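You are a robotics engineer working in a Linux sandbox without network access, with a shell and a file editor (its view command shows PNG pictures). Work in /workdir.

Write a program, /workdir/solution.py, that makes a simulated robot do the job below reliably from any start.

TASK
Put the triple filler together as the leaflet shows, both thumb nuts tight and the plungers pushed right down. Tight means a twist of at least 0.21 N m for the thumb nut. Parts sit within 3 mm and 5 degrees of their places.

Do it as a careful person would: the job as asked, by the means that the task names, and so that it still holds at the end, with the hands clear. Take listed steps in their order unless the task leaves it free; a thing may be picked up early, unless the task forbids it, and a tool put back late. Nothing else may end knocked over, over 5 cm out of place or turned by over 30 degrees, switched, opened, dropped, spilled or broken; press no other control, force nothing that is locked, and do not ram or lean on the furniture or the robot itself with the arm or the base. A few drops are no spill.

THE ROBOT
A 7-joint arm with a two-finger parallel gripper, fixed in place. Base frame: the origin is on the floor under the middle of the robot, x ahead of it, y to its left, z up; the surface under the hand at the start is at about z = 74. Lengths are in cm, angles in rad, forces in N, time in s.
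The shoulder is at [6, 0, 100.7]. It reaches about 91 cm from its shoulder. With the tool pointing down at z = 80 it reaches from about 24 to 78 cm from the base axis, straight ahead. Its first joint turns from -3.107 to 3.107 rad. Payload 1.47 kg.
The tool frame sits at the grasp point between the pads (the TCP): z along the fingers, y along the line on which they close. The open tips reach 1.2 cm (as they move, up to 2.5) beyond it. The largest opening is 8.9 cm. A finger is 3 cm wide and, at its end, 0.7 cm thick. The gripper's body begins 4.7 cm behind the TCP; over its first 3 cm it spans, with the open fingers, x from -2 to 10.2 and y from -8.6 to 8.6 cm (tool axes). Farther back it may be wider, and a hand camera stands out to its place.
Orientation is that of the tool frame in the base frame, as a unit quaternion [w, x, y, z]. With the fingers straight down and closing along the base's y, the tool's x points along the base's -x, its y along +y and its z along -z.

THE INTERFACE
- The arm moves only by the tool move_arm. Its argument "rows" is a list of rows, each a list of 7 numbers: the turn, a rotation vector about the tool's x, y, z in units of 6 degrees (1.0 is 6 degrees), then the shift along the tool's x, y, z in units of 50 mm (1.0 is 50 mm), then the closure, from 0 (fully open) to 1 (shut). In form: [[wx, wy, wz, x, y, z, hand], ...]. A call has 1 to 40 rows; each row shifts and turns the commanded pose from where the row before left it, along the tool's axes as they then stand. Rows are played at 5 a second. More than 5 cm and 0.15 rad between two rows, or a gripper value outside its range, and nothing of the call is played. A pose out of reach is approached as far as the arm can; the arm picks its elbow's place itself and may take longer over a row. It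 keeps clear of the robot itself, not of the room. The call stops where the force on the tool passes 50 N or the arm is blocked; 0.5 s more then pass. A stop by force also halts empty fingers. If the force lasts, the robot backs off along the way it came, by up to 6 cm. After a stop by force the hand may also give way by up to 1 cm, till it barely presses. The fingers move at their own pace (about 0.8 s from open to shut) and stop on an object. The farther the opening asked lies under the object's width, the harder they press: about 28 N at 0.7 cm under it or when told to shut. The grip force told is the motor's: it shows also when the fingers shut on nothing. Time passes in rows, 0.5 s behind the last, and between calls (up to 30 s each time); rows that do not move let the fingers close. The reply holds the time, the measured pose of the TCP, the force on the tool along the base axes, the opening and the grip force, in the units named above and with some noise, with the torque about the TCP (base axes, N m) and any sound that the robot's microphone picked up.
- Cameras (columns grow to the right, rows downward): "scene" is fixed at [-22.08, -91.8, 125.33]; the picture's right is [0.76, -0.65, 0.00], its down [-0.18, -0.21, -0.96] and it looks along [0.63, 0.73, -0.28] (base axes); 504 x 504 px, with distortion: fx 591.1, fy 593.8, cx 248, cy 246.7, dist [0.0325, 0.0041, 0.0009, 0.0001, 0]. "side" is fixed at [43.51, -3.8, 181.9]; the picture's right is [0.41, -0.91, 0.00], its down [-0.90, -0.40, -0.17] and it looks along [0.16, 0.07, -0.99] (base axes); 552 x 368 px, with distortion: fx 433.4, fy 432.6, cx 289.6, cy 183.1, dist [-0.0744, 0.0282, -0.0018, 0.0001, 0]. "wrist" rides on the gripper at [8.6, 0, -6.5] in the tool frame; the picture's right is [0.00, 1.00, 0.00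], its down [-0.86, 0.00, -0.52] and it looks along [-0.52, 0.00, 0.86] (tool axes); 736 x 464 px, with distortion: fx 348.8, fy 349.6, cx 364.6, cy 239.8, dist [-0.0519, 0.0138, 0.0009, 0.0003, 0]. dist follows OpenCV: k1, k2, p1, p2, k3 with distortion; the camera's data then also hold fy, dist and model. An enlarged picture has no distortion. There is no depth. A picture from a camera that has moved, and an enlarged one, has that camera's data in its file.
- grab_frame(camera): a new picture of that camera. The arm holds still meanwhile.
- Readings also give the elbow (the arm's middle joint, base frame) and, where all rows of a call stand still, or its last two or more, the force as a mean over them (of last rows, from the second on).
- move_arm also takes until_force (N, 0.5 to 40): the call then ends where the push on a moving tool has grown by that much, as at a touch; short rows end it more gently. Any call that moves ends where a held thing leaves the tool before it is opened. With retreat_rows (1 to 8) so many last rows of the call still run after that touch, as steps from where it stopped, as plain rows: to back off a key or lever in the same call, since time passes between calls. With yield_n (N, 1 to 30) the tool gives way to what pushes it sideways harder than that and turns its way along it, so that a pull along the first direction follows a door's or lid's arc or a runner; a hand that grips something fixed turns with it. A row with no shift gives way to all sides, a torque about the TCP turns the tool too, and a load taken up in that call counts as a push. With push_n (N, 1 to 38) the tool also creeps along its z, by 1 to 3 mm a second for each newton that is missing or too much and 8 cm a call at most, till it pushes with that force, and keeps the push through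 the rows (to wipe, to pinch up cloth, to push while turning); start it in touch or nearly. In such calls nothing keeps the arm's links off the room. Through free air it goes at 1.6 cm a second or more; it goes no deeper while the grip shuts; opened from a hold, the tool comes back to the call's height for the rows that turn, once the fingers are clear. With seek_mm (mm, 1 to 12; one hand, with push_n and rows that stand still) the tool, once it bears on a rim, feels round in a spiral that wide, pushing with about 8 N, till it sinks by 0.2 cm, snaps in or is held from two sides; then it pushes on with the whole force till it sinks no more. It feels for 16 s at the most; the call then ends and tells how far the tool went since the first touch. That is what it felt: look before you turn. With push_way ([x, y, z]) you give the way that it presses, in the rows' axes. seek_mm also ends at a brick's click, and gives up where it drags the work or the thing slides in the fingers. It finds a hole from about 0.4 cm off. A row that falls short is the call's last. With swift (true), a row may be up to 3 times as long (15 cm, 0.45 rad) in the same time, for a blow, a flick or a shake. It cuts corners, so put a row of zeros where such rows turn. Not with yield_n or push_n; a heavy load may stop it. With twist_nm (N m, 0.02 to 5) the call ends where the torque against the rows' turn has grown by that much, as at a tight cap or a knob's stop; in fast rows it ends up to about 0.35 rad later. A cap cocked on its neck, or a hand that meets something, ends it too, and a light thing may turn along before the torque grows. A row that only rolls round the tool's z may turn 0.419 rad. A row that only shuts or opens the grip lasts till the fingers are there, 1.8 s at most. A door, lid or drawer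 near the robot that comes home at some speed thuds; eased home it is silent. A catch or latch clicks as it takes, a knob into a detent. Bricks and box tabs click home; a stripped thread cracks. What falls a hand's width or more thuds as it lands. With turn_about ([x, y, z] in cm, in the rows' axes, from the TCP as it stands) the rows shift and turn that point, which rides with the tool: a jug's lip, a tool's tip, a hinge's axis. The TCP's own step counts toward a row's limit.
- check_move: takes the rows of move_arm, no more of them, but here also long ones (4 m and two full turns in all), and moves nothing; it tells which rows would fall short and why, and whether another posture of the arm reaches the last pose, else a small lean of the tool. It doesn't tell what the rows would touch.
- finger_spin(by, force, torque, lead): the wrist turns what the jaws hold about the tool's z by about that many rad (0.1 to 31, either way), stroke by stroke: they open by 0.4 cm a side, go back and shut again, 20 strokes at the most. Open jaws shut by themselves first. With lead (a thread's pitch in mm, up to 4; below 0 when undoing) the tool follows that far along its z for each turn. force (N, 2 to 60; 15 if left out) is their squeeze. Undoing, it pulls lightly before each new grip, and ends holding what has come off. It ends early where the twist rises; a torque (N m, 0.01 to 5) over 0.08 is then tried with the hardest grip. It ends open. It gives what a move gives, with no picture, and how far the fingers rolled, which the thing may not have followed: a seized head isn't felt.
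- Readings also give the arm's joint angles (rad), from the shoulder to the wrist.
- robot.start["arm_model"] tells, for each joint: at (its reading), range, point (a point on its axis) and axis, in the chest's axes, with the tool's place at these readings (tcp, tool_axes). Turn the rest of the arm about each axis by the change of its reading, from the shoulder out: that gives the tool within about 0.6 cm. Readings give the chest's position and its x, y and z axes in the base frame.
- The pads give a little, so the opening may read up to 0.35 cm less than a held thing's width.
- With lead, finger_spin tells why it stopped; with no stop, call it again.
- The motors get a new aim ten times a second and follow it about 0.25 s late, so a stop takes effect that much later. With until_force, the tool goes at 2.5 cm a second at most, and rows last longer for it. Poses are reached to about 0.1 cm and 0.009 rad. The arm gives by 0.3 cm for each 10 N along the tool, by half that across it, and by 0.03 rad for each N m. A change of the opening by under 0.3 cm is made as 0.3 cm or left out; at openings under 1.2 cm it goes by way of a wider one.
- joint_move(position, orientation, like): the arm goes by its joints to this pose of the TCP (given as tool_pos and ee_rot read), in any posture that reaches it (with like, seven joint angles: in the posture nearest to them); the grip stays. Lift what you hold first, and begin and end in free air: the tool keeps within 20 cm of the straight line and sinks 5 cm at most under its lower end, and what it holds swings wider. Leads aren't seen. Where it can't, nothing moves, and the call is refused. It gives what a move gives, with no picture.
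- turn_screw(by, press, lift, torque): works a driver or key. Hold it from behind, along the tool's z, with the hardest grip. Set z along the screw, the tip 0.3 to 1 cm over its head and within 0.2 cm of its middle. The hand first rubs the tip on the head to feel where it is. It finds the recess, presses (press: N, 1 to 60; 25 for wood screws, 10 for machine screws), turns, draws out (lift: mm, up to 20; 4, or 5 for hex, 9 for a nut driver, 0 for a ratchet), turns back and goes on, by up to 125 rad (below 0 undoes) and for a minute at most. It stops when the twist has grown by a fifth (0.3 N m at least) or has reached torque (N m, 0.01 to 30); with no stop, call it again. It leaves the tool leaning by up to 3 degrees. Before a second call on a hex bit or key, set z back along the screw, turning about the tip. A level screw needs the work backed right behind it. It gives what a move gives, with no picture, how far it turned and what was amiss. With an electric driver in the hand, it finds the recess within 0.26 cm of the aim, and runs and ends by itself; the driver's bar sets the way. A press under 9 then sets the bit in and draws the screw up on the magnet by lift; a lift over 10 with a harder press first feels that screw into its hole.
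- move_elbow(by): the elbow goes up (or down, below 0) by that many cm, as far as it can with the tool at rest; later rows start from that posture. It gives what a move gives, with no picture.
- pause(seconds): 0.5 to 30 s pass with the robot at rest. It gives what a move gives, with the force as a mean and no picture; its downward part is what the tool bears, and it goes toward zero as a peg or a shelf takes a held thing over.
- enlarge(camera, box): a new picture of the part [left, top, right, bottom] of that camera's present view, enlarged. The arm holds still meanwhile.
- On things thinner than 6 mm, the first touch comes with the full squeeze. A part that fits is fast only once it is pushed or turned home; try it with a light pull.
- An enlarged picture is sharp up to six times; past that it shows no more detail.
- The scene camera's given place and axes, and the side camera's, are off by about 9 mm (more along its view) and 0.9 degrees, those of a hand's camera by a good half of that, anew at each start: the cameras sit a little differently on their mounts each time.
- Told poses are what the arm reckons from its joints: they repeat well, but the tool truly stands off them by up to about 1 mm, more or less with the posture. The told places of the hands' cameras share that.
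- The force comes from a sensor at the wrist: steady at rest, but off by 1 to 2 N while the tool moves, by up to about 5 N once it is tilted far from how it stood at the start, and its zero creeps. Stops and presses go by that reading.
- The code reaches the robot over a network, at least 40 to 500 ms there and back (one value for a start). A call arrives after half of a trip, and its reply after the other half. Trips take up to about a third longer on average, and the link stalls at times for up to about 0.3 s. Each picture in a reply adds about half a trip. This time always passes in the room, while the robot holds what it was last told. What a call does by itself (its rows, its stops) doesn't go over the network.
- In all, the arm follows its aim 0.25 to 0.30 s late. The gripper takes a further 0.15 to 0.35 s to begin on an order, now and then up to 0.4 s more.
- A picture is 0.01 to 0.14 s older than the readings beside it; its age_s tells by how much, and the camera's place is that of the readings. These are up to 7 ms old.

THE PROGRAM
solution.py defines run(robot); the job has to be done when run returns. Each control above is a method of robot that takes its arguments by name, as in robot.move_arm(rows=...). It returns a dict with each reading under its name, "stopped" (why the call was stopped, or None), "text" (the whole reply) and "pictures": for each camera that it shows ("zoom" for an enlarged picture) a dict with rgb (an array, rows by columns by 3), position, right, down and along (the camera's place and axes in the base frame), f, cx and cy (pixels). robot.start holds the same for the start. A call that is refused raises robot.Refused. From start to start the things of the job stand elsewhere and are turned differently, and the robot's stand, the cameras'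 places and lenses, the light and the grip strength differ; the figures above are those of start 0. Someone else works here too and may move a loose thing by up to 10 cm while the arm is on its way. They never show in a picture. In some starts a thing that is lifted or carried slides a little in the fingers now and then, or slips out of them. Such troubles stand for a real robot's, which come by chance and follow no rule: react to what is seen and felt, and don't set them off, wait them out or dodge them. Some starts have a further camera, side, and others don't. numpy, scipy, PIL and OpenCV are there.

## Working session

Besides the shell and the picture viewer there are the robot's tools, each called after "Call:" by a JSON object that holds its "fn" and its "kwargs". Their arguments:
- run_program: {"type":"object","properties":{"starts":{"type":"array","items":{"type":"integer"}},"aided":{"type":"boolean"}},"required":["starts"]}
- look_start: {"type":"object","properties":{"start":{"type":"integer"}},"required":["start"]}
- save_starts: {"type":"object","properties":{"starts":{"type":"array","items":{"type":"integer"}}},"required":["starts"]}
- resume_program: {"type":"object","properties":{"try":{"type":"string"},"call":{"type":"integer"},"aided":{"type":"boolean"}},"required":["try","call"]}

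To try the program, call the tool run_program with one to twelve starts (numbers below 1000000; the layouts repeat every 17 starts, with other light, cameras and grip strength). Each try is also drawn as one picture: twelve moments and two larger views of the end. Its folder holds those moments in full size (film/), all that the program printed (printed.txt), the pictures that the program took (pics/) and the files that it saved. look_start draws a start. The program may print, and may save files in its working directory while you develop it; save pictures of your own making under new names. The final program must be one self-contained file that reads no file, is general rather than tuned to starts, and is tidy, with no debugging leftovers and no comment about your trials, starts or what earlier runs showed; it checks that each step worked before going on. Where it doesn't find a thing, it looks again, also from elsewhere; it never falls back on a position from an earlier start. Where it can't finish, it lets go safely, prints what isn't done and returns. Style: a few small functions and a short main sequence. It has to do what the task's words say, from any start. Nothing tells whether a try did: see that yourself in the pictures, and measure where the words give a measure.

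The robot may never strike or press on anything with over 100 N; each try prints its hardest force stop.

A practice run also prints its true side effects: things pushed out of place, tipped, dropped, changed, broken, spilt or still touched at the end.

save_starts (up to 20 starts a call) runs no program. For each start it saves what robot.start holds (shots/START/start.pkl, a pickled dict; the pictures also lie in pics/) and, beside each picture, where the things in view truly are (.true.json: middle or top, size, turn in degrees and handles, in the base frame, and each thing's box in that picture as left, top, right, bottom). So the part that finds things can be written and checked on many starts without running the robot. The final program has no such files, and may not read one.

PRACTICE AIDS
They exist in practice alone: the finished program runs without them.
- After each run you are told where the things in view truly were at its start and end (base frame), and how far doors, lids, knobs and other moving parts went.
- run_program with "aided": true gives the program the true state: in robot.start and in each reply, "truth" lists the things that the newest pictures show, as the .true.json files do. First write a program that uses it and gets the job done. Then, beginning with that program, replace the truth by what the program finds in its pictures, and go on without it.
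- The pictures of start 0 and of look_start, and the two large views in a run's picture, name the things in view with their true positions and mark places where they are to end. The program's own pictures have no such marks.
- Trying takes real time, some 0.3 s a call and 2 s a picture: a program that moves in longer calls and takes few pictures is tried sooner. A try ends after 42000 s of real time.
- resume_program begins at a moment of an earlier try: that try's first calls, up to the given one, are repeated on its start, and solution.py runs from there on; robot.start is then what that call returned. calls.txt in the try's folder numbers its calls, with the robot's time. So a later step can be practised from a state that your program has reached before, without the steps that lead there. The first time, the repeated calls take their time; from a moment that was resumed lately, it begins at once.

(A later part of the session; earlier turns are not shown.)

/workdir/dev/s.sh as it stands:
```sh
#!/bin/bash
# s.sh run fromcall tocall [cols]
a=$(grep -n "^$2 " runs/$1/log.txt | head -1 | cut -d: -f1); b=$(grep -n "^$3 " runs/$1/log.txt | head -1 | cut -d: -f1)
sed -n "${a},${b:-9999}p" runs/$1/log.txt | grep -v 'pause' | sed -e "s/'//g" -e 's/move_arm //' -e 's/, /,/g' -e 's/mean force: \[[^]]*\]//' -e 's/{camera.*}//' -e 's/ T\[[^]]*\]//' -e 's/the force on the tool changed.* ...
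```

Call:
{"fn": "run_program", "kwargs": {"starts": [36,37,39,42,45,47,48,50,44,46], "aided": true}}

```text
start 36: the program ran to its end; ended at 1398 s after 509 calls; force stops 0; side effects: none; picture: runs/027_start36/film.png
truly, at the start (base frame, cm): filler stand middle [64.5, 3.8, 81.1], turned -90.0 degrees; filler nozzle middle [81.5, 39.2, 76.0], turned 4.0 degrees; filler barrel middle [76.9, -8.0, 77.0], turned 138.0 degrees; filler plunger middle [61.1, 44.5, 78.2], turned 119.0 degrees; filler nozzle middle [49.3, 5.4, 76.0], turned 29.0 degrees; filler barrel middle [54.3, -1.5, 77.0], turned -38.0 degrees; filler plunger middle [58.3, 30.7, 78.8], turned -88.0 degrees; filler nozzle middle [48.5, 13.1, 76.0], turned -130.0 degrees; filler barrel middle [44.3, -16.0, 77.0], turned 46.0 degrees; filler plunger middle [58.5, 24.7, 78.8], turned -88.0 degrees; clamp plate middle [69.6, -23.6, 75.9], turned -97.0 degrees; thumb nut middle [72.8, 18.9, 74.7], turned -95.0 degrees; thumb nut middle [74.0, 6.3, 74.7], turned 163.0 degrees; plate rest middle [69.6, -23.6, 74.8], turned -97.0 degrees
truly, at the end (base frame, cm): filler stand middle [64.5, 3.8, 81.1], turned -90.0 degrees; filler nozzle middle [64.4, 8.8, 79.0], turned 42.0 degrees; filler barrel middle [64.6, 3.9, 82.9], turned -133.0 degrees; filler plunger middle [64.5, 8.8, 85.3], turned 138.0 degrees; filler nozzle middle [64.5, 3.9, 79.0], turned -178.0 degrees; filler barrel middle [64.5, -1.1, 82.9], turned 71.0 degrees; filler plunger middle [64.6, 3.9, 85.3], turned -64.0 degrees; filler nozzle middle [64.5, -1.1, 79.0], turned 153.0 degrees; filler barrel middle [64.4, 8.7, 82.9], turned 116.0 degrees; filler plunger middle [64.5, -1.1, 85.3], turned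 -146.0 degrees; clamp plate middle [64.4, 3.9, 86.2], turned 90.0 degrees; thumb nut middle [64.4, 13.6, 87.2], turned 47.0 degrees; thumb nut middle [64.5, -6.0, 87.3], turned 5.0 degrees; plate rest middle [69.6, -23.6, 74.8], turned -97.0 degrees
Setback: the nozzle is not where it was
Setback: injected drop
Setback: injected drop
The filler is assembled.
cpu 142 s, 138 pics, 308 MB

start 37: the program ran to its end; ended at 2173 s after 856 calls; force stops 0; side effects: tf nut1 was dropped, not set down; tf plunger1 was dropped, not set down; picture: runs/027_start37/film.png
truly, at the start (base frame, cm): filler stand middle [63.1, 2.8, 81.1], turned -92.0 degrees; filler nozzle middle [48.7, 19.2, 76.0], turned 42.0 degrees; filler barrel middle [46.1, 3.1, 77.0], turned 83.0 degrees; filler plunger middle [52.0, 33.1, 78.2], turned 41.0 degrees; filler nozzle middle [76.0, 13.8, 76.0], turned -122.0 degrees; filler barrel middle [51.6, -3.4, 77.0], turned 38.0 degrees; filler plunger middle [68.7, 26.1, 78.8], turned -88.0 degrees; filler nozzle middle [52.1, 7.6, 76.0], turned -112.0 degrees; filler barrel middle [48.6, -32.4, 77.0], turned -123.0 degrees; filler plunger middle [68.9, 20.1, 78.8], turned -88.0 degrees; clamp plate middle [64.9, -24.8, 75.9], turned -80.0 degrees; thumb nut middle [77.2, -3.5, 74.7], turned -106.0 degrees; thumb nut middle [79.9, 5.3, 74.7], turned 3.0 degrees; filler rack middle [65.2, 26.0, 75.7], turned -88.0 degrees
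truly, at the end (base frame, cm): filler stand middle [62.7, 2.9, 81.1], turned -90.0 degrees; filler nozzle middle [62.7, 7.8, 79.0], turned 69.0 degrees; filler barrel middle [62.7, -2.2, 82.9], turned 79.0 degrees; filler plunger middle [62.7, 2.9, 85.3], turned -178.0 degrees; filler nozzle middle [62.7, 2.8, 79.0], turned -62.0 degrees; filler barrel middle [62.7, 2.8, 82.9], turned 112.0 degrees; filler plunger middle [62.7, 7.8, 85.3], turned 133.0 degrees; filler nozzle middle [62.6, -2.2, 79.0], turned -162.0 degrees; filler barrel middle [62.7, 7.8, 82.9], turned -22.0 degrees; filler plunger middle [62.7, -2.1, 85.3], turned -147.0 degrees; clamp plate middle [62.6, 2.9, 86.2], turned 90.0 degrees; thumb nut middle [62.7, -6.9, 87.3], turned 107.0 degrees; thumb nut middle [62.7, 12.7, 87.2], turned 165.0 degrees; plate rest middle [64.9, -24.8, 74.8], turned -80.0 degrees
Setback: the barrel is not where it was
Setback: injected drop
Setback: injected drop
Setback: injected drop
Setback: injected drop
Setback: injected drop
Setback: injected drop
Setback: injected drop
Setback: injected drop
Setback: injected drop
Setback: no plunger was found that the hand can take
Setback: no plunger was found that the hand can take
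Setback: the plunger is not where it was
The filler is assembled.
cpu 384 s, 279 pics, 307 MB

start 39: the program ran to its end; ended at 1337 s after 441 calls; force stops 0; side effects: none; picture: runs/027_start39/film.png
truly, at the start (base frame, cm): filler stand middle [52.4, -7.6, 81.1], turned 104.0 degrees; filler nozzle middle [75.5, 10.7, 76.0], turned 25.0 degrees; filler barrel middle [79.2, -25.4, 77.0], turned -177.0 degrees; filler plunger middle [70.3, 26.5, 78.2], turned 82.0 degrees; filler nozzle middle [81.9, 25.1, 76.0], turned -155.0 degrees; filler barrel middle [52.1, -40.9, 77.0], turned -64.0 degrees; filler plunger middle [58.6, 24.0, 78.8], turned -102.0 degrees; filler nozzle middle [64.3, -1.1, 76.0], turned -174.0 degrees; filler barrel middle [53.3, -26.0, 77.0], turned 152.0 degrees; filler plunger middle [59.9, 10.0, 78.2], turned 64.0 degrees; clamp plate middle [65.9, -28.2, 75.9], turned -87.0 degrees; thumb nut middle [79.6, -10.3, 74.7], turned -90.0 degrees; thumb nut middle [76.0, -15.1, 74.7], turned 71.0 degrees; filler rack middle [55.1, 24.7, 75.7], turned -102.0 degrees
truly, at the end (base frame, cm): filler stand middle [52.4, -7.6, 81.1], turned 104.0 degrees; filler nozzle middle [52.5, -7.6, 79.0], turned -70.0 degrees; filler barrel middle [52.5, -7.6, 82.9], turned 151.0 degrees; filler plunger middle [51.3, -2.7, 85.3], turned 17.0 degrees; filler nozzle middle [51.3, -2.8, 79.0], turned -113.0 degrees; filler barrel middle [51.4, -2.8, 82.9], turned -72.0 degrees; filler plunger middle [52.5, -7.6, 85.3], turned -175.0 degrees; filler nozzle middle [53.7, -12.4, 79.0], turned 142.0 degrees; filler barrel middle [53.7, -12.4, 82.9], turned 159.0 degrees; filler plunger middle [53.7, -12.5, 85.3],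 turned 54.0 degrees; clamp plate middle [52.4, -7.6, 86.2], turned -76.0 degrees; thumb nut middle [50.1, 2.0, 87.2], turned 108.0 degrees; thumb nut middle [54.8, -17.1, 87.3], turned 118.0 degrees; filler rack middle [55.1, 24.7, 75.7], turned -102.0 degrees
Setback: injected drop
The filler is assembled.
cpu 67 s, 111 pics, 293 MB

start 42: the program ran to its end; ended at 1582 s after 577 calls; force stops 0; side effects: none; picture: runs/027_start42/film.png
truly, at the start (base frame, cm): filler stand middle [54.2, -9.3, 81.1], turned 85.0 degrees; filler nozzle middle [64.7, 0.2, 76.0], turned -102.0 degrees; filler barrel middle [55.3, -29.0, 77.0], turned 139.0 degrees; filler plunger middle [52.5, 11.7, 78.2], turned 94.0 degrees; filler nozzle middle [73.5, -9.7, 76.0], turned 105.0 degrees; filler barrel middle [81.7, -41.1, 77.0], turned 177.0 degrees; filler plunger middle [72.8, 18.0, 78.8], turned -90.0 degrees; filler nozzle middle [80.3, 10.2, 76.0], turned 175.0 degrees; filler barrel middle [51.8, -43.0, 77.0], turned -170.0 degrees; filler plunger middle [70.8, 4.8, 78.2], turned -144.0 degrees; clamp plate middle [70.5, -37.5, 75.9], turned -84.0 degrees; thumb nut middle [71.9, -1.1, 74.7], turned -73.0 degrees; thumb nut middle [72.5, -18.1, 74.7], turned -40.0 degrees; filler rack middle [69.3, 18.0, 75.7], turned -90.0 degrees
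truly, at the end (base frame, cm): filler stand middle [54.2, -9.3, 81.1], turned 85.0 degrees; filler nozzle middle [53.8, -14.4, 79.0], turned -85.0 degrees; filler barrel middle [53.9, -14.4, 82.9], turned 124.0 degrees; filler plunger middle [53.9, -14.4, 85.3], turned 74.0 degrees; filler nozzle middle [54.3, -9.4, 79.0], turned 79.0 degrees; filler barrel middle [54.6, -4.4, 82.9], turned -80.0 degrees; filler plunger middle [54.6, -4.5, 85.3], turned -167.0 degrees; filler nozzle middle [54.6, -4.4, 79.0], turned -155.0 degrees; filler barrel middle [54.3, -9.4, 82.9], turned 158.0 degrees; filler plunger middle [54.2, -9.4, 85.3], turned 6.0 degrees; clamp plate middle [54.1, -9.4, 86.2], turned -95.0 degrees; thumb nut middle [53.3, -19.1, 87.3], turned 60.0 degrees; thumb nut middle [55.1, 0.4, 87.2], turned 112.0 degrees; filler rack middle [69.3, 18.0, 75.7], turned -90.0 degrees
Setback: injected drop
Setback: stopped in row 7: the held thing left the tool
Setback: injected drop
Setback: injected drop
Setback: injected drop
The filler is assembled.
cpu 141 s, 164 pics, 296 MB

start 45: the program ran to its end; ended at 1760 s after 659 calls; force stops 0; side effects: none; picture: runs/027_start45/film.png
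truly, at the start (base frame, cm): filler stand middle [63.5, 0.0, 81.1], turned -90.0 degrees; filler nozzle middle [81.7, 32.3, 76.0], turned -59.0 degrees; filler barrel middle [41.5, -25.6, 77.0], turned 82.0 degrees; filler plunger middle [54.1, 30.2, 78.2], turned -96.0 degrees; filler nozzle middle [42.3, 11.8, 76.0], turned 125.0 degrees; filler barrel middle [58.7, -25.6, 77.0], turned -174.0 degrees; filler plunger middle [57.1, 23.7, 78.2], turned 66.0 degrees; filler nozzle middle [65.5, 15.8, 76.0], turned -2.0 degrees; filler barrel middle [55.3, -17.3, 77.0], turned 108.0 degrees; filler plunger middle [70.0, 21.0, 78.8], turned -90.0 degrees; clamp plate middle [74.3, -27.6, 75.9], turned -97.0 degrees; thumb nut middle [78.4, 1.1, 74.7], turned 6.0 degrees; thumb nut middle [76.0, -4.4, 74.7], turned -159.0 degrees; filler rack middle [66.5, 27.0, 75.7], turned -90.0 degrees
truly, at the end (base frame, cm): filler stand middle [63.5, 0.0, 81.1], turned -90.0 degrees; filler nozzle middle [63.5, 4.9, 79.0], turned -44.0 degrees; filler barrel middle [63.5, 4.9, 82.9], turned 172.0 degrees; filler plunger middle [63.5, 5.0, 85.3], turned -63.0 degrees; filler nozzle middle [63.5, -0.1, 79.0], turned -6.0 degrees; filler barrel middle [63.6, -0.1, 82.9], turned 155.0 degrees; filler plunger middle [63.5, 0.0, 85.3], turned -55.0 degrees; filler nozzle middle [63.5, -5.0, 79.0], turned -11.0 degrees; filler barrel middle [63.6, -5.1, 82.9], turned -161.0 degrees; filler plunger middle [63.5, -5.0, 85.3], turned -113.0 degrees; clamp plate middle [63.4, -0.1, 86.2], turned -90.0 degrees; thumb nut middle [63.5, 9.8, 87.2], turned -47.0 degrees; thumb nut middle [63.5, -9.8, 87.2], turned -131.0 degrees; plate rest middle [74.5, -27.6, 74.8], turned -98.0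 degrees
Setback: injected drop
Setback: stopped in row 4: the held thing left the tool
Setback: injected drop
Setback: injected drop
Setback: injected drop
Setback: injected drop
Setback: injected drop
The filler is assembled.
cpu 190 s, 186 pics, 306 MB

start 47: the program ran to its end; ended at 2003 s after 700 calls; force stops 0; side effects: none; picture: runs/027_start47/film.png
truly, at the start (base frame, cm): filler stand middle [57.6, -2.0, 81.1], turned 166.0 degrees; filler nozzle middle [55.6, 13.6, 76.0], turned 164.0 degrees; filler barrel middle [51.3, -30.8, 77.0], turned 49.0 degrees; filler plunger middle [44.7, 11.5, 78.2], turned -61.0 degrees; filler nozzle middle [57.2, 31.0, 76.0], turned -122.0 degrees; filler barrel middle [54.2, -21.9, 77.0], turned -103.0 degrees; filler plunger middle [72.2, 18.8, 78.8], turned -85.0 degrees; filler nozzle middle [85.8, 17.3, 76.0], turned 110.0 degrees; filler barrel middle [57.3, -42.9, 77.0], turned -38.0 degrees; filler plunger middle [72.7, 12.8, 78.8], turned -85.0 degrees; clamp plate middle [71.5, -34.2, 75.9], turned -67.0 degrees; thumb nut middle [77.6, 2.4, 74.7], turned 20.0 degrees; thumb nut middle [69.8, -20.0, 74.7], turned -98.0 degrees
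truly, at the end (base frame, cm): filler stand middle [57.6, -2.0, 81.1], turned 166.0 degrees; filler nozzle middle [62.5, -3.2, 79.0], turned 148.0 degrees; filler barrel middle [57.6, -2.1, 82.9], turned 91.0 degrees; filler plunger middle [62.5, -3.2, 85.3], turned -80.0 degrees; filler nozzle middle [57.6, -2.1, 79.0], turned -69.0 degrees; filler barrel middle [62.4, -3.2, 82.9], turned -47.0 degrees; filler plunger middle [52.7, -0.9, 85.3], turned -100.0 degrees; filler nozzle middle [52.8, -0.9, 79.0], turned -162.0 degrees; filler barrel middle [52.8, -0.9, 82.9], turned 54.0 degrees; filler plunger middle [57.7, -2.1, 85.3], turned -101.0 degrees; clamp plate middle [57.6, -2.1, 86.2], turned -14.0 degrees; thumb nut middle [67.1, -4.3, 87.2], turned 18.0 degrees; thumb nut middle [48.1, 0.3, 87.2], turned 76.0 degrees; filler rack middle [68.7, 18.5, 75.7], turned -85.0 degrees
Setback: injected drop
Setback: injected drop
Setback: injected drop
Setback: injected drop
Setback: injected drop
Setback: stopped in row 13: the held thing left the tool
Setback: injected drop
Setback: injected drop
The filler is assembled.
cpu 129 s, 212 pics, 299 MB

start 48: the program ran to its end; ended at 642 s after 243 calls; force stops 0; side effects: none; picture: runs/027_start48/film.png
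truly, at the start (base frame, cm): filler stand middle [54.5, -6.7, 81.1], turned -145.0 degrees; filler nozzle middle [85.9, 21.8, 76.0], turned -108.0 degrees; filler barrel middle [83.6, -38.1, 77.0], turned -146.0 degrees; filler plunger middle [68.7, 30.9, 78.2], turned 92.0 degrees; filler nozzle middle [46.0, 26.6, 76.0], turned 41.0 degrees; filler barrel middle [51.5, -44.0, 77.0], turned -63.0 degrees; filler plunger middle [70.0, 23.1, 78.8], turned 150.0 degrees; filler nozzle middle [44.6, 11.5, 76.0], turned 0.0 degrees; filler barrel middle [58.4, -49.8, 77.0], turned -30.0 degrees; filler plunger middle [73.0, 2.3, 78.2], turned 89.0 degrees; clamp plate middle [72.5, -35.5, 75.9], turned -92.0 degrees; thumb nut middle [72.9, -6.4, 74.7], turned -68.0 degrees; thumb nut middle [72.2, -19.9, 74.7], turned -118.0 degrees; plate rest middle [72.5, -35.5, 74.8], turned -92.0 degrees
truly, at the end (base frame, cm): filler stand middle [54.5, -6.7, 81.1], turned -145.0 degrees; filler nozzle middle [58.6, -3.8, 79.0], turned -101.0 degrees; filler barrel middle [55.9, -30.1, 77.0], turned -115.0 degrees; filler plunger middle [68.7, 30.9, 78.2], turned 92.0 degrees; filler nozzle middle [54.6, -6.7, 79.0], turned 16.0 degrees; filler barrel middle [50.4, -9.4, 82.9], turned -86.0 degrees; filler plunger middle [70.0, 23.1, 78.8], turned 150.0 degrees; filler nozzle middle [50.4, -9.5, 79.0], turned -2.0 degrees; filler barrel middle [58.4, -49.8, 77.0], turned -30.0 degrees; filler plunger middle [73.0, 2.3, 78.2], turned 89.0 degrees; clamp plate middle [72.5, -35.5, 75.9], turned -92.0 degrees; thumb nut middle [72.9, -6.4, 74.7], turned -68.0 degrees; thumb nut middle [72.2, -19.9, 74.7], turned -118.0 degrees; plate rest middle [72.5, -35.5, 74.8],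 turned -92.0 degrees
Setback: injected drop
Setback: injected drop
Setback: injected drop
Setback: the hand touched something on its way
Setback: the hand touched something on its way
Setback: the hand touched something on its way
Setback: the hand touched something on its way
Setback: the hand touched something on its way
Setback: the hand touched something on its way
Setback: the hand touched something on its way
Setback: the hand touched something on its way
Setback: the hand touched something on its way
Setback: the hand touched something on its way
Setback: the hand touched something on its way
Setback: the hand touched something on its way
Setback: the hand touched something on its way
Not done: setting the barrels on, laying the clamp plate on, screwing the thumb nuts tight, pushing the plungers in
cpu 60 s, 68 pics, 284 MB

start 50: the program ran to its end; ended at 2548 s after 865 calls; force stops 0; side effects: none; picture: runs/027_start50/film.png
truly, at the start (base frame, cm): filler stand middle [49.2, -3.4, 81.1], turned 71.0 degrees; filler nozzle middle [56.8, 42.1, 76.0], turned -153.0 degrees; filler barrel middle [64.5, -14.5, 77.0], turned 125.0 degrees; filler plunger middle [54.0, 30.9, 78.2], turned 134.0 degrees; filler nozzle middle [79.0, 8.6, 76.0], turned -130.0 degrees; filler barrel middle [64.1, 5.9, 77.0], turned 84.0 degrees; filler plunger middle [55.4, 24.6, 78.2], turned 125.0 degrees; filler nozzle middle [66.5, -0.8, 76.0], turned 20.0 degrees; filler barrel middle [80.2, -25.4, 77.0], turned -159.0 degrees; filler plunger middle [75.8, 15.6, 78.2], turned -23.0 degrees; clamp plate middle [72.0, -27.3, 75.9], turned -84.0 degrees; thumb nut middle [77.6, 1.6, 74.7], turned -60.0 degrees; thumb nut middle [72.2, -8.1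, 74.7], turned -53.0 degrees
truly, at the end (base frame, cm): filler stand middle [49.2, -3.4, 81.1], turned 71.0 degrees; filler nozzle middle [50.8, 1.3, 79.0], turned 120.0 degrees; filler barrel middle [49.3, -3.4, 82.9], turned -176.0 degrees; filler plunger middle [50.9, 1.3, 85.3], turned 63.0 degrees; filler nozzle middle [49.2, -3.4, 79.0], turned 74.0 degrees; filler barrel middle [47.6, -8.1, 82.9], turned 98.0 degrees; filler plunger middle [47.6, -8.1, 85.3], turned -162.0 degrees; filler nozzle middle [47.5, -8.1, 79.0], turned 101.0 degrees; filler barrel middle [50.8, 1.4, 82.9], turned -74.0 degrees; filler plunger middle [49.3, -3.4, 85.3], turned 139.0 degrees; clamp plate middle [49.1, -3.4, 86.2], turned 70.0 degrees; thumb nut middle [52.4, 5.8, 87.2], turned 81.0 degrees; thumb nut middle [45.9, -12.6, 87.3], turned 21.0 degrees; plate rest middle [72.0, -27.3, 74.8], turned -84.0 degrees
Setback: the nozzle is not where it was
Setback: injected drop
Setback: stopped in row 4: the held thing left the tool
Setback: injected drop
Setback: the hand touched something on its way
Setback: injected drop
Setback: injected drop
Setback: injected drop
Setback: injected drop
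Setback: injected drop
Setback: injected drop
Setback: injected drop
Setback: injected drop
Setback: stopped in row 14: the held thing left the tool
The filler is assembled.
cpu 278 s, 259 pics, 305 MB

start 44: the program ran to its end; ended at 1739 s after 565 calls; force stops 0; side effects: none; picture: runs/027_start44/film.png
truly, at the start (base frame, cm): filler stand middle [52.0, -6.7, 81.1], turned 140.0 degrees; filler nozzle middle [69.8, 6.3, 76.0], turned 156.0 degrees; filler barrel middle [79.2, -27.8, 77.0], turned -13.0 degrees; filler plunger middle [63.4, 35.3, 78.2], turned -162.0 degrees; filler nozzle middle [77.1, 37.6, 76.0], turned 164.0 degrees; filler barrel middle [61.3, -37.7, 77.0], turned -64.0 degrees; filler plunger middle [64.6, 21.0, 78.8], turned -101.0 degrees; filler nozzle middle [82.9, 23.5, 76.0], turned 158.0 degrees; filler barrel middle [48.5, -29.5, 77.0], turned 178.0 degrees; filler plunger middle [63.5, 15.1, 78.8], turned -101.0 degrees; clamp plate middle [71.7, -23.8, 75.9], turned -91.0 degrees; thumb nut middle [74.1, 12.5, 74.7], turned 99.0 degrees; thumb nut middle [73.3, -2.2, 74.7], turned -18.0 degrees; filler rack middle [61.2, 21.7, 75.7], turned -101.0 degrees
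truly, at the end (base frame, cm): filler stand middle [52.0, -6.7, 81.1], turned 140.0 degrees; filler nozzle middle [55.9, -9.8, 79.0], turned 133.0 degrees; filler barrel middle [48.2, -3.6, 82.9], turned 138.0 degrees; filler plunger middle [48.2, -3.6, 85.3], turned 149.0 degrees; filler nozzle middle [48.2, -3.5, 79.0], turned -131.0 degrees; filler barrel middle [52.1, -6.7, 82.9], turned -53.0 degrees; filler plunger middle [52.1, -6.7, 85.3], turned -132.0 degrees; filler nozzle middle [52.1, -6.7, 79.0], turned 62.0 degrees; filler barrel middle [55.9, -9.8, 82.9], turned -159.0 degrees; filler plunger middle [55.9, -9.8, 85.3], turned -141.0 degrees; clamp plate middle [51.9, -6.7, 86.2], turned -40.0 degrees; thumb nut middle [44.4, -0.4, 87.2], turned -117.0 degrees; thumb nut middle [59.5, -12.9, 87.3], turned 36.0 degrees; filler rack middle [61.2, 21.7, 75.7], turned -101.0 degrees
Setback: injected drop
Setback: injected drop
Setback: injected drop
Setback: injected drop
The filler is assembled.
cpu 103 s, 155 pics, 302 MB

start 46: the program ran to its end; ended at 1011 s after 452 calls; force stops 0; side effects: none; picture: runs/027_start46/film.png
truly, at the start (base frame, cm): filler stand middle [63.5, -5.0, 81.1], turned -90.0 degrees; filler nozzle middle [52.3, 30.5, 76.0], turned -166.0 degrees; filler barrel middle [45.6, -33.1, 77.0], turned -110.0 degrees; filler plunger middle [44.5, 25.5, 78.2], turned -119.0 degrees; filler nozzle middle [52.5, 3.2, 76.0], turned -113.0 degrees; filler barrel middle [52.6, -42.1, 77.0], turned -175.0 degrees; filler plunger middle [44.0, 10.5, 78.2], turned -138.0 degrees; filler nozzle middle [79.4, 15.2, 76.0], turned -92.0 degrees; filler barrel middle [80.0, -13.3, 77.0], turned 27.0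 degrees; filler plunger middle [54.2, 14.0, 78.2], turned -174.0 degrees; clamp plate middle [71.2, -30.9, 75.9], turned -89.0 degrees; thumb nut middle [76.3, -3.9, 74.7], turned 124.0 degrees; thumb nut middle [73.7, -15.1, 74.7], turned 59.0 degrees; filler rack middle [66.5, 22.0, 75.7], turned -90.0 degrees
truly, at the end (base frame, cm): filler stand middle [63.5, -5.0, 81.1], turned -90.0 degrees; filler nozzle middle [52.3, 30.5, 76.0], turned -166.0 degrees; filler barrel middle [45.6, -33.1, 77.0], turned -110.0 degrees; filler plunger middle [44.5, 25.5, 78.2], turned -119.0 degrees; filler nozzle middle [63.5, -10.0, 79.0], turned -85.0 degrees; filler barrel middle [52.6, -42.1, 77.0], turned -175.0 degrees; filler plunger middle [44.0, 10.5, 78.2], turned -138.0 degrees; filler nozzle middle [51.9, -15.3, 75.3], turned 164.0 degrees; filler barrel middle [80.0, -13.3, 77.0], turned 27.0 degrees; filler plunger middle [54.2, 14.0, 78.2], turned -174.0 degrees; clamp plate middle [71.2, -30.9, 75.9], turned -89.0 degrees; thumb nut middle [76.3, -3.9, 74.7], turned 124.0 degrees; thumb nut middle [73.7, -15.1, 74.7], turned 59.0 degrees; plate rest middle [71.2, -30.9, 74.8], turned -89.0 degrees
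Setback: injected drop
Setback: injected drop
Setback: the nozzle is not where it was
Setback: the hand touched something on its way
Setback: injected drop
Setback: the nozzle is not where it was
Setback: the nozzle is not where it was
Setback: injected drop
Setback: injected drop
Setback: the fingers met something at the nozzle
Setback: the nozzle is not where it was
Setback: the arm fell short of a pose
Setback: the arm fell short of a pose
Setback: the arm fell short of a pose
Setback: the arm fell short of a pose
Not done: hanging the nozzles in the stand, setting the barrels on, laying the clamp plate on, screwing the thumb nuts tight, pushing the plungers in
cpu 210 s, 178 pics, 289 MB
```

```bash
cd /workdir; grep -n '^# >>>\|^# !!!\|injected drop in' runs/027_start37/log.txt | sed -n '/pick  mb nut/,$p' | sed -e 's/ F\[.*g[0-9.]* / /' -e "s/move_arm {.*}//" | cut -d: -f2- | cut -c1-150 | grep -v '!!!.*injected'
```

```text
# >>> pick  mb nut[77.15, -3.62, 74.75] l0.0 h0.0 hold(c0.5 l10) [76.8, -3.6, 77.1, 0.1, -10.0, 3.5]
# >>> insert  seat(mb nut -9.85)
# >>> pick  mb nut[79.86, 5.14, 74.75] l0.0 h0.0 hold(c0.5 l10) [79.6, 5.1, 77.1, 1.5, -9.9, 4.8]
# >>> insert  seat(mb nut 9.85)
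326  t710.5 p[79.56, 5.08, 80.47] mean force: [-0.11, 0.15, 0.26] | injected drop in row 9
# >>> pick  mb nut[79.86, 5.03, 74.75] l0.0 h0.0 hold(c0.5 l10) [79.6, 5.0, 77.1, -0.4, -10.0, -6.3]
# >>> insert  seat(mb nut 9.85)
359  t777.7 p[67.15, 10.73, 92.21] mean force: [-0.15, 0.06, 0.14] | injected drop in row 27
# >>> pick  mb nut[69.35, 6.21, 75.55] l45.1 h8.3 hold(c1.4 l40) [70.8, 6.2, 77.6, 17.4, 11.4, 25.2]
# >>> insert  seat(mb nut 9.85)
392  t846.6 p[67.78, 8.86, 92.71] mean force: [-0.52, 0.38, 0.43] | injected drop in row 20
# >>> pick  mb nut[71.22, 8.1, 74.75] l180.0 h0.1 hold(c2.5 l170) [71.5, 8.1, 76.9, -0.0, 10.0, -7.0]
# >>> set_down  
# >>> pick  mb nut[50.03, 21.07, 74.76] l179.8 h77.9 hold(c3.4 l120) [49.3, 21.9, 76.8, -45.4, -39.0, -76.4]
# >>> set_down  
442  t976.8 p[50.94, 19.28, 82.47] mean force: [-0.32, -0.11, 0.12] | injected drop in row 19
# >>> pick  mb nut[56.18, 12.61, 75.25] l90.3 h-121.3 hold(c2.0 l90 rough) [54.9, 13.4, 77.2, -15.6, -25.6, -46.6]
# >>> set_down  
# >>> pick  mb nut[49.96, 21.01, 75.36] l89.9 h-124.4 hold(c1.4 l30) [49.0, 19.6, 77.0, 49.5, -33.9, 31.1]
# >>> insert  seat(mb nut 9.85)
# >>> screw  seat(mb nut -9.85) 30
# >>> screw  seat(mb nut 9.85) 70
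# >>> screw  seat(mb nut -9.85) 70
# >>> screw  seat(mb nut 9.85) 70
# >>> pick  lunger[68.93, 20.06, 78.68] l0.6 h-163.6 hold(c0.0 l0) [68.9, 20.0, 83.6, 0.2, -0.6, 40.1]
# >>> insert  seat(lunger -5)
# >>> pick  lunger[68.75, 26.06, 78.67] l1.0 h-166.7 hold(c0.0 l0) [68.7, 26.0, 83.6, 0.2, -1.0, -5.4]
# >>> insert  seat(lunger 0)
592  t1606.5 p[68.58, 26.01, 87.86] mean force: [-0.02, 0.42, 0.26] | injected drop in row 3
# >>> pick  lunger[68.84, 26.09, 78.61] l0.8 h-128.1 hold(c0.0 l0) [68.8, 26.0, 83.5, 0.6, -0.5, -6.8]
# >>> insert  seat(lunger 0)
625  t1669.7 p[65.5, 12.91, 98.49] mean force: [-0.25, 0.78, 0.45] | injected drop in row 22
# >>> pick  lunger[52.0, 32.91, 78.2] l0.0 h0.0 hold(c0.0 l0) [52.0, 32.9, 83.1, -0.0, -0.0, -6.5]
# >>> insert  seat(lunger 0)
658  t1745.2 p[55.29, 24.0, 89.07] mean force: [-0.41, 0.61, 0.27] | injected drop in row 17
# >>> pick  lunger[34.69, 0.54, 75.35] l90.0 h-48.8 hold(c1.4 l30) [37.6, -2.8, 77.0, 45.1, 39.5, 136.3]
# >>> insert  seat(lunger 0)
# >>> pick  lunger[67.29, 16.01, 77.0] l60.7 h170.8 hold(c2.6 l70 rough) [65.2, 16.2, 80.3, -30.4, 9.8, -121.5]
# >>> set_down  
# >>> pick  lunger[47.07, 32.95, 77.1] l61.0 h-140.9 hold(c0.0 l50) [44.5, 30.9, 80.2, 6.9, -8.5, 0.4]
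# !!! look_again the plunger is not where it was fits 0.96 0.09 0.13 0.19
# !!! pick the plunger is not where it was 
# >>> pick  lunger[48.28, 36.35, 75.35] l90.0 h-134.0 hold(c1.4 l30) [45.2, 33.1, 77.0, 43.1, -41.7, 5.7]
# >>> insert  seat(lunger 5)
```

```bash
cd /workdir && n=$(grep -B1 'touched something' runs/027_start48/log.txt | head -1 | cut -d' ' -f1); dev/s.sh 027_start48 $((n-14)) $((n+6)) 170 | cut -c1-200; echo;  n=$(grep -B1 'touched something' runs/027_start50/log.txt | head -1 | cut -d' ' -f1); dev/s.sh 027_start50 $((n-8)) $((n+2)) 170 | cut -c1-200
```

```text
201 {13,uf6.0} t476.7 p[82.67,-37.74,83.97] F[0.4,-2.0,0.1] w5.08 g0.0 
203 enlarge  pic66
# look_again  barrel[83.64,-38.12,77.0] l0.0 h0.0 -> barrel[83.51,-38.06,77.0] l0.0 h0.0 fits 1.53 1.55 1.53 1.55
204 {1} t480.8 p[82.54,-37.63,83.93] F[0.2,-1.8,0.3] w5.08 g0.1 
205 {13,uf6.0} t484.4 p[82.54,-37.69,78.9] F[0.2,-2.1,0.1] w5.08 g0.0 
206 {1} t486.5 p[82.53,-37.69,78.89] F[0.1,-2.0,0.1] w3.57 g28.1 
208 enlarge  pic67
# >>> insert  seat(barrel 0)
211 {40,uf6.0} t500.8 p[74.87,-28.79,83.18] F[-0.3,-1.6,1.2] w3.6 g28.0  | injected drop in row 18
# !!! insert injected drop 
212 {11,uf12} t504.2 p[74.85,-28.77,89.13] F[-0.2,-1.5,0.2] w3.6 g27.6 
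# >>> set_down  
213 {25,uf6.0} t517.4 p[55.21,-30.46,81.0] F[0.8,-1.4,-1.1] w3.57 g28.0 stopped in row 25: touch
# !!! set_down the hand touched something on its way 
214 {11,uf12} t520.7 p[55.03,-30.52,87.05] F[0.7,-1.5,-1.1] w3.57 g27.9 
# >>> set_down  
215 {10,uf6.0} t526.2 p[55.14,-30.58,80.93] F[0.6,-1.4,-1.4] w3.57 g28.0 stopped in row 10: touch
# !!! set_down the hand touched something on its way 
216 {11,uf12} t529.7 p[55.04,-30.57,86.92] F[0.8,-1.5,-1.2] w3.57 g28.1 
# >>> set_down  
217 {10,uf6.0} t535.2 p[55.08,-30.61,80.91] F[0.6,-1.6,-0.9] w3.57 g27.9 stopped in row 10: touch
# !!! set_down the hand touched something on its way 
218 {11,uf12} t538.6 p[55.06,-30.56,86.9] F[0.7,-1.3,-1.3] w3.57 g28.1 
# >>> set_down  
219 {10,uf6.0} t544.1 p[55.2,-30.52,80.85] F[0.4,-1.7,-1.4] w3.57 g27.5 stopped in row 10: touch

161 {11,uf6.0} t405.1 p[56.93,-24.9,77.17] F[-0.3,0.0,0.7] w5.04 g0.1 
162 {1} t407.4 p[56.91,-24.88,77.18] F[-0.5,-0.2,0.8] w3.57 g28.0 
164 enlarge  pic55
# >>> set_down  
167 {17,uf6.0} t417.4 p[56.23,-29.06,78.69] F[-0.3,-0.2,0.6] w2.62 g28.1  | injected drop in row 12
# !!! set_down injected drop 
168 {11,uf12} t420.8 p[56.24,-29.05,84.66] F[-0.3,0.1,0.3] w2.62 g27.8 
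# >>> set_down  
169 {10,uf6.0} t426.3 p[56.2,-30.14,78.74] F[0.1,0.1,1.1] w2.62 g27.9 stopped in row 10: touch
# !!! set_down the hand touched something on its way 
170 {11,uf12} t429.7 p[56.06,-30.16,84.75] F[-0.3,0.0,0.5] w2.62 g28.4 
# >>> set_down  
171 {10,uf6.0} t434.9 p[56.05,-30.1,78.73] F[-1.6,0.9,5.7] w2.62 g28.1 
```

```bash
cd /workdir && grep -c 'rough' runs/02[67]_*/log.txt | grep -v ':0'; grep -A12 'rough' runs/027_start37/log.txt | grep -A3 'set_down' | cut -c1-170 | grep -v '^--'; python3 - <<'E'
import re,glob
for f in sorted(glob.glob('/workdir/runs/02[67]_*/log.txt')):
    out=[]
    for l in open(f):
        m=re.match(r'# >>> pick  (.{6})\[(.*?)\] l(\S+).*\) \[(.*?)\]',l)
        if m: k=m[1]; tool=eval(m[4]); lean=float(m[3])
        if 'injected drop in' in l:
            p=eval(re.search(r' p(\[.*?\])',l)[1]); d=((p[0]-tool[0])**2+(p[1]-tool[1])**2)**.5
            out.append('%s d%.0f h%.0f'%(k[-3:],d,p[2]-tool[2]))
    print(f[14:25],'; '.join(out))
E
```

```text
runs/026_start35/log.txt:1
runs/026_start46/log.txt:1
runs/027_start37/log.txt:2
runs/027_start46/log.txt:2
026_start34 zle d3 h7; rel d0 h15; ate d3 h2; ate d12 h3; ate d13 h8
026_start35 zle d8 h5; zle d17 h10; rel d14 h8; rel d17 h15; rel d32 h10; rel d2 h2; rel d16 h1; nut d14 h15
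026_start37 zle d15 h9; zle d13 h15; zle d13 h23; rel d9 h13; rel d1 h11
026_start38 zle d0 h5; rel d2 h9
026_start40 zle d25 h7; zle d8 h6; zle d4 h18; rel d5 h8
026_start41 zle d16 h15; zle d24 h15; zle d25 h24; rel d5 h8
026_start43 zle d11 h9; rel d11 h13; rel d17 h13; nut d15 h15; nut d11 h7; nut d3 h13
026_start44 zle d6 h9; rel d28 h13; zle d12 h13
026_start46 zle d15 h7; rel d8 h12; rel d20 h16
026_start49 nut d20 h15; nut d3 h9; ger d11 h7; ger d19 h4
027_start36 rel d1 h8; nut d1 h7
027_start37 rel d9 h8; rel d9 h13; nut d0 h3; nut d14 h15; nut d4 h15; nut d3 h6; ger d0 h4; ger d13 h15; ger d9 h6
027_start39 ate d3 h10
027_start42 zle d10 h7; zle d21 h11; ger d0 h10; ger d14 h14
027_start44 zle d12 h5; rel d14 h9; rel d0 h3; ger d11 h4
027_start45 zle d7 h3; rel d10 h15; rel d0 h5; ate d12 h9; nut d5 h14; ger d17 h15
027_start46 zle d0 h4; zle d11 h7; zle d9 h7; zle d2 h9; zle d16 h17
027_start47 zle d19 h7; zle d3 h7; zle d5 h7; zle d15 h11; rel d16 h1; nut d1 h14; ger d0 h4
027_start48 zle d13 h6; rel d27 h13; rel d12 h4
027_start50 zle d2 h3; zle d4 h1; zle d10 h8; zle d2 h9; zle d14 h10; zle d13 h10; rel d4 h5; ger d4 h6; ger d15 h12; ger d7 h1
```

```bash
cd /workdir && for r in 027_start37 026_start35; do grep -A22 'rough' runs/$r/log.txt | grep -A7 '>>> set_down' | grep -v 'pause\|^--' | sed -e "s/'//g" -e 's/ T\[[^]]*\]//' | cut -c1-150 ; echo; done; dev/s.sh 027_start37 326 327; dev/s.sh 027_start37 592 593;  grep -B0 -A1 'injected drop in' runs/027_start47/log.txt | tail -2 | cut -c1-200
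```

```text
# >>> set_down  
475 move_arm {rows: 14, until_force: 6.0} t1056.0 p[48.74, 21.89, 78.58] F[-0.1, 0.0, -0.5] w1.48 g28.4 
476 move_arm {rows: 6, until_force: 3} t1057.8 p[48.75, 21.91, 77.26] F[-0.4, 0.5, 0.8] w1.48 g27.9 stopped in row 6: the force on the tool changed by
477 move_arm {rows: 1} t1059.2 p[48.75, 21.91, 77.26] F[-0.4, 0.5, 0.4] w2.63 g0.1 mean force: [-0.37, 0.48, 0.49]
478 move_arm {rows: 7} t1061.3 p[48.76, 21.91, 81.31] F[-0.1, 0.4, 0.2] w2.63 g0.2 
# >>> pick  mb nut[49.96, 21.01, 75.36] l89.9 h-124.4 hold(c1.4 l30) [49.0, 19.6, 77.0, 49.5, -33.9, 31.1]
479 move_arm {rows: 1} t1067.9 p[48.77, 21.91, 81.29] F[-0.1, 0.3, 0.3] w4.17 g0.0 mean force: [-0.14, 0.28, 0.23]
480 move_arm {rows: 15} t1071.7 p[48.77, 21.85, 101.06] F[-0.2, 0.3, 0.1] w4.17 g0.1 
# >>> set_down  
752 move_arm {rows: 40, until_force: 6.0} t1982.8 p[46.78, 33.26, 81.46] F[0.0, 0.9, -0.4] w1.4 g28.0 
753 move_arm {rows: 1} t1983.8 p[46.68, 33.3, 81.53] F[0.0, 1.0, -0.5] w1.4 g27.8 
754 move_arm {rows: 1} t1984.7 p[46.71, 33.3, 81.62] F[0.1, 0.8, -0.4] w1.4 g28.2 
755 move_arm {rows: 6, until_force: 3} t1986.7 p[46.77, 33.27, 79.41] F[0.4, 0.7, -0.3] w1.4 g27.6 
756 move_arm {rows: 1} t1988.2 p[46.77, 33.28, 79.4] F[0.4, 0.7, 0.3] w5.52 g0.1 mean force: [0.37, 0.68, 0.06]
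757 move_arm {rows: 7} t1990.3 p[46.74, 33.26, 83.37] F[0.3, 0.3, -0.1] w5.52 g0.0 
# >>> pick  lunger[47.07, 32.95, 77.1] l61.0 h-140.9 hold(c0.0 l50) [44.5, 30.9, 80.2, 6.9, -8.5, 0.4]

# >>> set_down  
330 move_arm {rows: 29, until_force: 6.0} t747.7 p[51.03, -37.72, 78.3] F[-0.2, 0.1, 2.0] w6.0 g27.3 mean force: [-0.16, 0.21, 2.0] | injected drop in
# !!! set_down injected drop 
331 move_arm {rows: 11, until_force: 12} t750.9 p[51.03, -37.63, 84.28] F[-0.2, 0.1, 1.7] w6.0 g27.3 
# >>> set_down  
332 move_arm {rows: 10, until_force: 6.0} t755.8 p[50.42, -38.61, 78.27] F[-0.1, 0.1, 2.0] w6.0 g27.6 
333 move_arm {rows: 6, until_force: 3} t757.0 p[50.42, -38.6, 78.27] F[-0.1, 0.3, 2.1] w6.0 g27.9 stopped in row 2: the force on the tool changed by a
334 move_arm {rows: 1} t758.4 p[50.42, -38.6, 78.27] F[-0.1, 0.4, 2.0] w7.25 g0.0 mean force: [-0.11, 0.25, 1.97]
335 move_arm {rows: 7} t760.6 p[50.38, -38.58, 82.26] F[-0.1, 0.2, 1.9] w7.25 g0.0 
336 move_arm {rows: 13} t764.0 p[50.32, -38.55, 100.93] F[-0.2, 0.2, 1.6] w7.25 g0.0 

326 {34,uf6.0} t710.5 p[79.56,5.08,80.47] F[0.0,0.1,0.2] w0.0 g23.1  | injected drop in row 9
# !!! insert injected drop 
327 {15} t714.4 p[77.56,4.97,100.99] F[-0.1,0.0,0.1] w0.0 g22.8 
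592 {40,uf6.0} t1606.5 p[68.58,26.01,87.86] F[-0.1,0.4,0.4] w0.0 g21.2  | injected drop in row 3
# !!! insert injected drop 
593 {10} t1609.3 p[68.69,25.99,100.94] F[0.3,0.3,0.1] w0.0 g21.2 
591 move_arm {'rows': 35, 'until_force': 6.0} t1778.3 p[72.71, 12.86, 87.74] F[0.2, -0.1, 0.2] T[-0.01, 0.04, 0.0] w0.0 g20.7 mean force: [0.34, -0.06, 0.03] | injected drop in row 3
# !!! insert injected drop 
```

```bash
cd /workdir && dev/s.sh 027_start37 490 506 170; echo; n=$(grep -A1 '>>> insert' runs/027_start37/log.txt | tail -1 | cut -d' ' -f1); dev/s.sh 027_start37 $n $((n+16)) 170; ls runs/027_start37; grep -i 'drop' -r runs/027_start37/*.txt runs/027_start37/*.json 2>/dev/null | grep -v injected | cut -c1-300 | head
```

```text
491 enlarge  pic160
# >>> insert  seat(mb nut 9.85)
492 {18} t1100.5 p[49.03,19.54,100.96] F[0.6,-0.2,-0.2] w2.55 g27.9 
496 {8,uf6.0} t1110.2 p[63.47,14.15,91.74] F[-0.5,0.4,-0.2] w2.55 g27.8 
498 enlarge  pic161
# find_stand    -> 0.90 stand[63.12,2.68,81.05] l0.0 h87.9 fits 0.90
500 enlarge  pic162
# as_held mb nut[63.42,12.52,90.05] l0.3 h-13.0 [63.5,14.2,91.7,-30.0,1.0,74.1]  -> 1.29 mb nut[63.45,12.54,89.84] l3.3 h-87.3 fits 0.93 0.86 0.64 0.60 0.71
501 {1,uf6.0} t1114.6 p[63.46,14.23,91.87] F[-0.3,0.4,-0.5] w2.55 g27.9 
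502 {6,uf5} t1116.7 p[63.46,14.33,89.83] F[-0.6,0.7,0.8] w2.6 g27.4 stopped in row 6: touch
503 {1} t1118.2 p[63.48,14.29,89.84] F[-0.5,0.3,-0.1] w4.2 g0.0 
504 {7} t1120.4 p[63.49,14.32,93.85] F[-0.4,0.2,0.2] w4.2 g0.0 
506 enlarge  pic163

795 {18} t2078.3 p[45.19,33.15,101.04] F[0.2,0.1,0.2] w2.55 g27.8 
796 {24} t2084.3 p[63.35,9.28,100.96] F[-0.5,0.2,-0.4] w2.55 g28.1 
797 {5,uf6.0} t2087.1 p[63.39,9.31,96.41] F[-0.3,1.3,-0.3] w2.55 g27.8 
799 enlarge  pic261
# find_stand    -> 0.83 stand[62.7,2.8,81.05] l0.0 h90.0 fits 0.83 0.73 0.73 0.72 0.69
801 enlarge  pic262
# as_held lunger[62.7,7.86,91.94] l0.0 h5.8 [63.4,9.3,96.4,-26.4,14.3,51.1]  -> 1.25 lunger[62.7,7.86,91.94] l0.0 h5.8 fits 1.11 1.10 0.88 1.19 0.87
802 {1,uf6.0} t2094.4 p[63.39,9.31,96.39] F[0.0,1.1,-0.1] w2.55 g27.7 
803 {17,uf5} t2098.5 p[63.49,9.23,89.78] F[-0.7,1.3,1.0] w2.55 g28.3 
804 {1} t2099.9 p[63.5,9.22,89.68] F[-0.2,1.1,0.1] w4.17 g0.1 
805 {7} t2102.0 p[63.55,9.2,93.67] F[-0.1,1.0,0.2] w4.17 g0.1 
807 enlarge  pic263
# check_seat  seat(lunger 5)  ->  7.1 foot 7.11 off 0.22 lean 0.4 fits 0.85
808 {1} t2105.1 p[63.54,9.19,93.66] F[0.1,1.0,0.0] w0.0 g22.0 
809 {6} t2107.1 p[63.51,9.21,101.02] F[0.0,1.4,0.0] w0.0 g21.9 
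calls.txt
film
film.png
log.pkl
log.txt
pics
printed.txt
solution.py
```

```bash
cd /workdir && cp solution.py /tmp/sol_keep.py && printf 'def run(robot):\n    robot.pause(seconds=1)\n' > solution.py; grep 'find_stand' runs/027_start37/log.txt | tail -14 | cut -c1-70; grep -n '^# >>>\|^# !!!\|injected drop in\|look_again' runs/027_start46/log.txt | sed -e 's/ F\[.*g[0-9.]* / /' -e "s/move_arm {.*}//" | cut -d: -f2- | cut -c1-150 | grep -v '!!!.*injected\|!!! pick the nozzle is not'
```

```text
# find_stand    -> 0.93 stand[63.03, 2.73, 81.05] l0.0 h87.8 fits 0.93
# find_stand    -> 0.88 stand[63.04, 2.77, 81.05] l0.0 h87.9 fits 0.88
# find_stand   -> 0.85 stand[63.03, 2.73, 81.05] l0.0 h88.0 fits 0.85 
# find_stand   -> 0.82 stand[63.04, 2.73, 81.05] l0.0 h88.0 fits 0.82 
# find_stand   -> 0.86 stand[63.04, 2.75, 81.05] l0.0 h88.0 fits 0.86 
# find_stand    -> 0.91 stand[63.06, 2.77, 81.05] l0.0 h88.0 fits 0.91
# find_stand   -> 0.86 stand[63.03, 2.73, 81.05] l0.0 h88.0 fits 0.86 
# find_stand   -> 0.87 stand[63.04, 2.69, 81.05] l0.0 h88.0 fits 0.87 
# find_stand   -> 0.86 stand[62.66, 2.8, 81.05] l0.0 h90.1 fits 0.66 0
# find_stand    -> 0.83 stand[62.7, 2.8, 81.05] l0.0 h90.0 fits 0.83 0
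# find_stand    -> 0.87 stand[62.67, 2.79, 81.05] l0.0 h89.9 fits 0.87
# find_stand    -> 0.89 stand[62.67, 2.78, 81.05] l0.0 h89.9 fits 0.89
# find_stand    -> 0.87 stand[62.66, 2.78, 81.05] l0.0 h89.9 fits 0.87
# find_stand   -> 0.85 stand[62.66, 2.76, 81.05] l0.0 h90.0 fits 0.85 
# >>> pick  nozzle[52.55, 3.23, 76.05] l0.0 h0.0 hold(c0.0 l0) [52.6, 3.2, 78.2, -0.0, 0.0, -23.2]
# look_again  nozzle[52.55, 3.23, 76.05] l0.0 h0.0 -> nozzle[52.59, 3.2, 76.05] l0.0 h0.0 fits 1.28 1.28 1.28 1.28
# >>> insert  seat(nozzle -5)
52  t104.5 p[52.6, 3.22, 82.64] mean force: [0.1, 0.05, -0.3] | injected drop in row 3
# >>> pick  nozzle[52.58, 3.22, 76.05] l0.0 h0.0 hold(c0.0 l0) [52.6, 3.2, 78.2, -0.0, -0.0, 31.1]
# look_again  nozzle[52.58, 3.22, 76.05] l0.0 h0.0 -> nozzle[52.61, 3.23, 76.05] l0.0 h0.0 fits 1.32 1.32 1.32 1.32
# >>> insert  seat(nozzle -5)
85  t165.1 p[59.46, -5.08, 84.98] mean force: [-0.08, -0.14, -0.37] | injected drop in row 17
# >>> pick  nozzle[59.28, -5.07, 77.3] l116.0 h-177.8 hold(c1.4 l100) [57.4, -5.1, 78.4, 0.6, -16.0, 7.9]
# !!! look_again the nozzle is not where it was fits 0.26 0.16 0.94 0.96
# >>> pick  nozzle[59.26, -4.48, 77.2] l117.0 h-170.0 hold(c1.4 l100) [57.4, -4.8, 78.2, 3.0, -16.7, 15.4]
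# look_again  nozzle[59.26, -4.48, 77.2] l117.0 h-170.0 -> nozzle[59.18, -4.45, 77.2] l117.0 h-168.2 fits 0.92 0.96 0.92 0.95
# >>> set_down  
# !!! set_down the hand touched something on its way 
# >>> set_down  
# >>> pick  nozzle[50.24, -21.12, 75.34] l62.4 h154.9 hold(c1.4 l50) [48.6, -20.4, 77.1, -5.3, -11.2, 0.5]
# look_again  nozzle[50.24, -21.12, 75.34] l62.4 h154.9 -> nozzle[50.23, -21.16, 75.34] l62.4 h153.9 fits 0.91 0.94 0.91 0.94
# >>> insert  seat(nozzle -5)
# >>> pick  nozzle[79.42, 15.29, 76.05] l0.0 h0.0 hold(c0.0 l10) [79.2, 15.2, 78.2, 4.2, -9.1, 13.1]
# look_again  nozzle[79.42, 15.29, 76.05] l0.0 h0.0 -> nozzle[79.47, 15.26, 76.05] l0.0 h0.0 fits 1.35 1.36 1.35 1.36
# >>> insert  seat(nozzle 0)
204  t431.7 p[73.78, 8.14, 85.67] mean force: [-0.11, -0.29, -0.39] | injected drop in row 13
# >>> pick  nozzle[74.01, 8.21, 76.05] l0.0 h0.0 hold(c0.0 l0) [74.0, 8.2, 78.2, -0.0, -0.0, -6.1]
# !!! look_again the nozzle is not where it was fits 0.06 0.01 0.09 0.13
# >>> pick  nozzle[74.33, 5.73, 75.92] l112.1 h153.4 hold(c0.0 l100) [73.5, 6.2, 77.0, -5.4, -10.8, -31.8]
# !!! look_again the nozzle is not where it was fits 0.19 0.11 0.31 0.40
# >>> pick  nozzle[73.23, 5.21, 75.33] l62.0 h-102.6 hold(c1.4 l40) [73.6, 4.6, 77.5, 24.4, 4.6, 63.8]
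# look_again  nozzle[73.23, 5.21, 75.33] l62.0 h-102.6 -> nozzle[73.27, 5.17, 75.33] l62.0 h-102.3 fits 1.05 1.10 1.05 1.10
# >>> set_down  
287  t604.8 p[72.05, 2.78, 86.63] mean force: [-0.5, -0.98, -0.16] | injected drop in row 8
# >>> pick  nozzle[82.56, 2.0, 75.33] l62.0 h-16.9 hold(c1.4 l80) [81.9, 2.2, 77.0, -5.2, -17.2, -18.6]
# look_again  nozzle[82.56, 2.0, 75.33] l62.0 h-16.9 -> nozzle[82.59, 1.98, 75.33] l62.0 h-17.0 fits 1.12 1.13 1.12 1.13
# >>> set_down  
321  t684.4 p[68.58, -7.53, 93.73] mean force: [-0.25, -0.09, -0.31] | injected drop in row 25
# >>> pick  nozzle[83.92, 4.45, 76.0] l117.0 h152.6 hold(c3.2 l100 rough) [82.7, 4.8, 77.4, -11.4, -13.4, -160.7]
# look_again  nozzle[83.92, 4.45, 76.0] l117.0 h152.6 -> nozzle[83.93, 4.43, 76.0] l117.0 h152.0 fits 1.11 1.18 1.11 1.18
# !!! pick the fingers met something at the nozzle 
# >>> pick  nozzle[83.92, 4.45, 76.0] l117.0 h152.6 hold(c3.2 l100 rough) [82.7, 4.8, 77.4, -11.4, -13.4, -160.7]
# look_again  nozzle[83.92, 4.45, 76.0] l117.0 h152.6 -> nozzle[83.93, 4.41, 76.0] l117.0 h151.9 fits 1.17 1.17 1.17 1.17
# >>> set_down  
# >>> pick  nozzle[50.1, -20.97, 75.99] l117.0 h154.5 hold(c0.5 l90) [48.9, -20.4, 77.2, -11.6, -24.4, -0.1]
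# !!! look_again the nozzle is not where it was fits 1.17 0.23 0.08 0.24
# >>> pick  nozzle[51.18, -20.63, 76.0] l117.0 h176.1 hold(c0.0 l100) [50.1, -20.6, 77.0, -1.2, -17.0, 21.1]
# look_again  nozzle[51.18, -20.63, 76.0] l117.0 h176.1 -> nozzle[51.14, -20.58, 76.0] l117.0 h176.1 fits 0.89 0.91 0.89 0.91
# >>> set_down  
# >>> pick  nozzle[50.05, -21.01, 75.33] l62.1 h154.3 hold(c1.4 l10) [48.8, -20.4, 77.4, -22.6, -47.0, -0.2]
# look_again  nozzle[50.05, -21.01, 75.33] l62.1 h154.3 -> nozzle[50.41, -20.54, 75.33] l62.1 h139.9 fits 0.81 0.28 1.08 1.11
# >>> insert  seat(nozzle 0)
# !!! insert the arm fell short of a pose 
# >>> set_down  
# !!! set_down the arm fell short of a pose 
# >>> set_down  
# !!! set_down the arm fell short of a pose 
# >>> set_down  
# !!! set_down the arm fell short of a pose 
# >>> set_down  
# !!! set_down the arm fell short of a pose 
```

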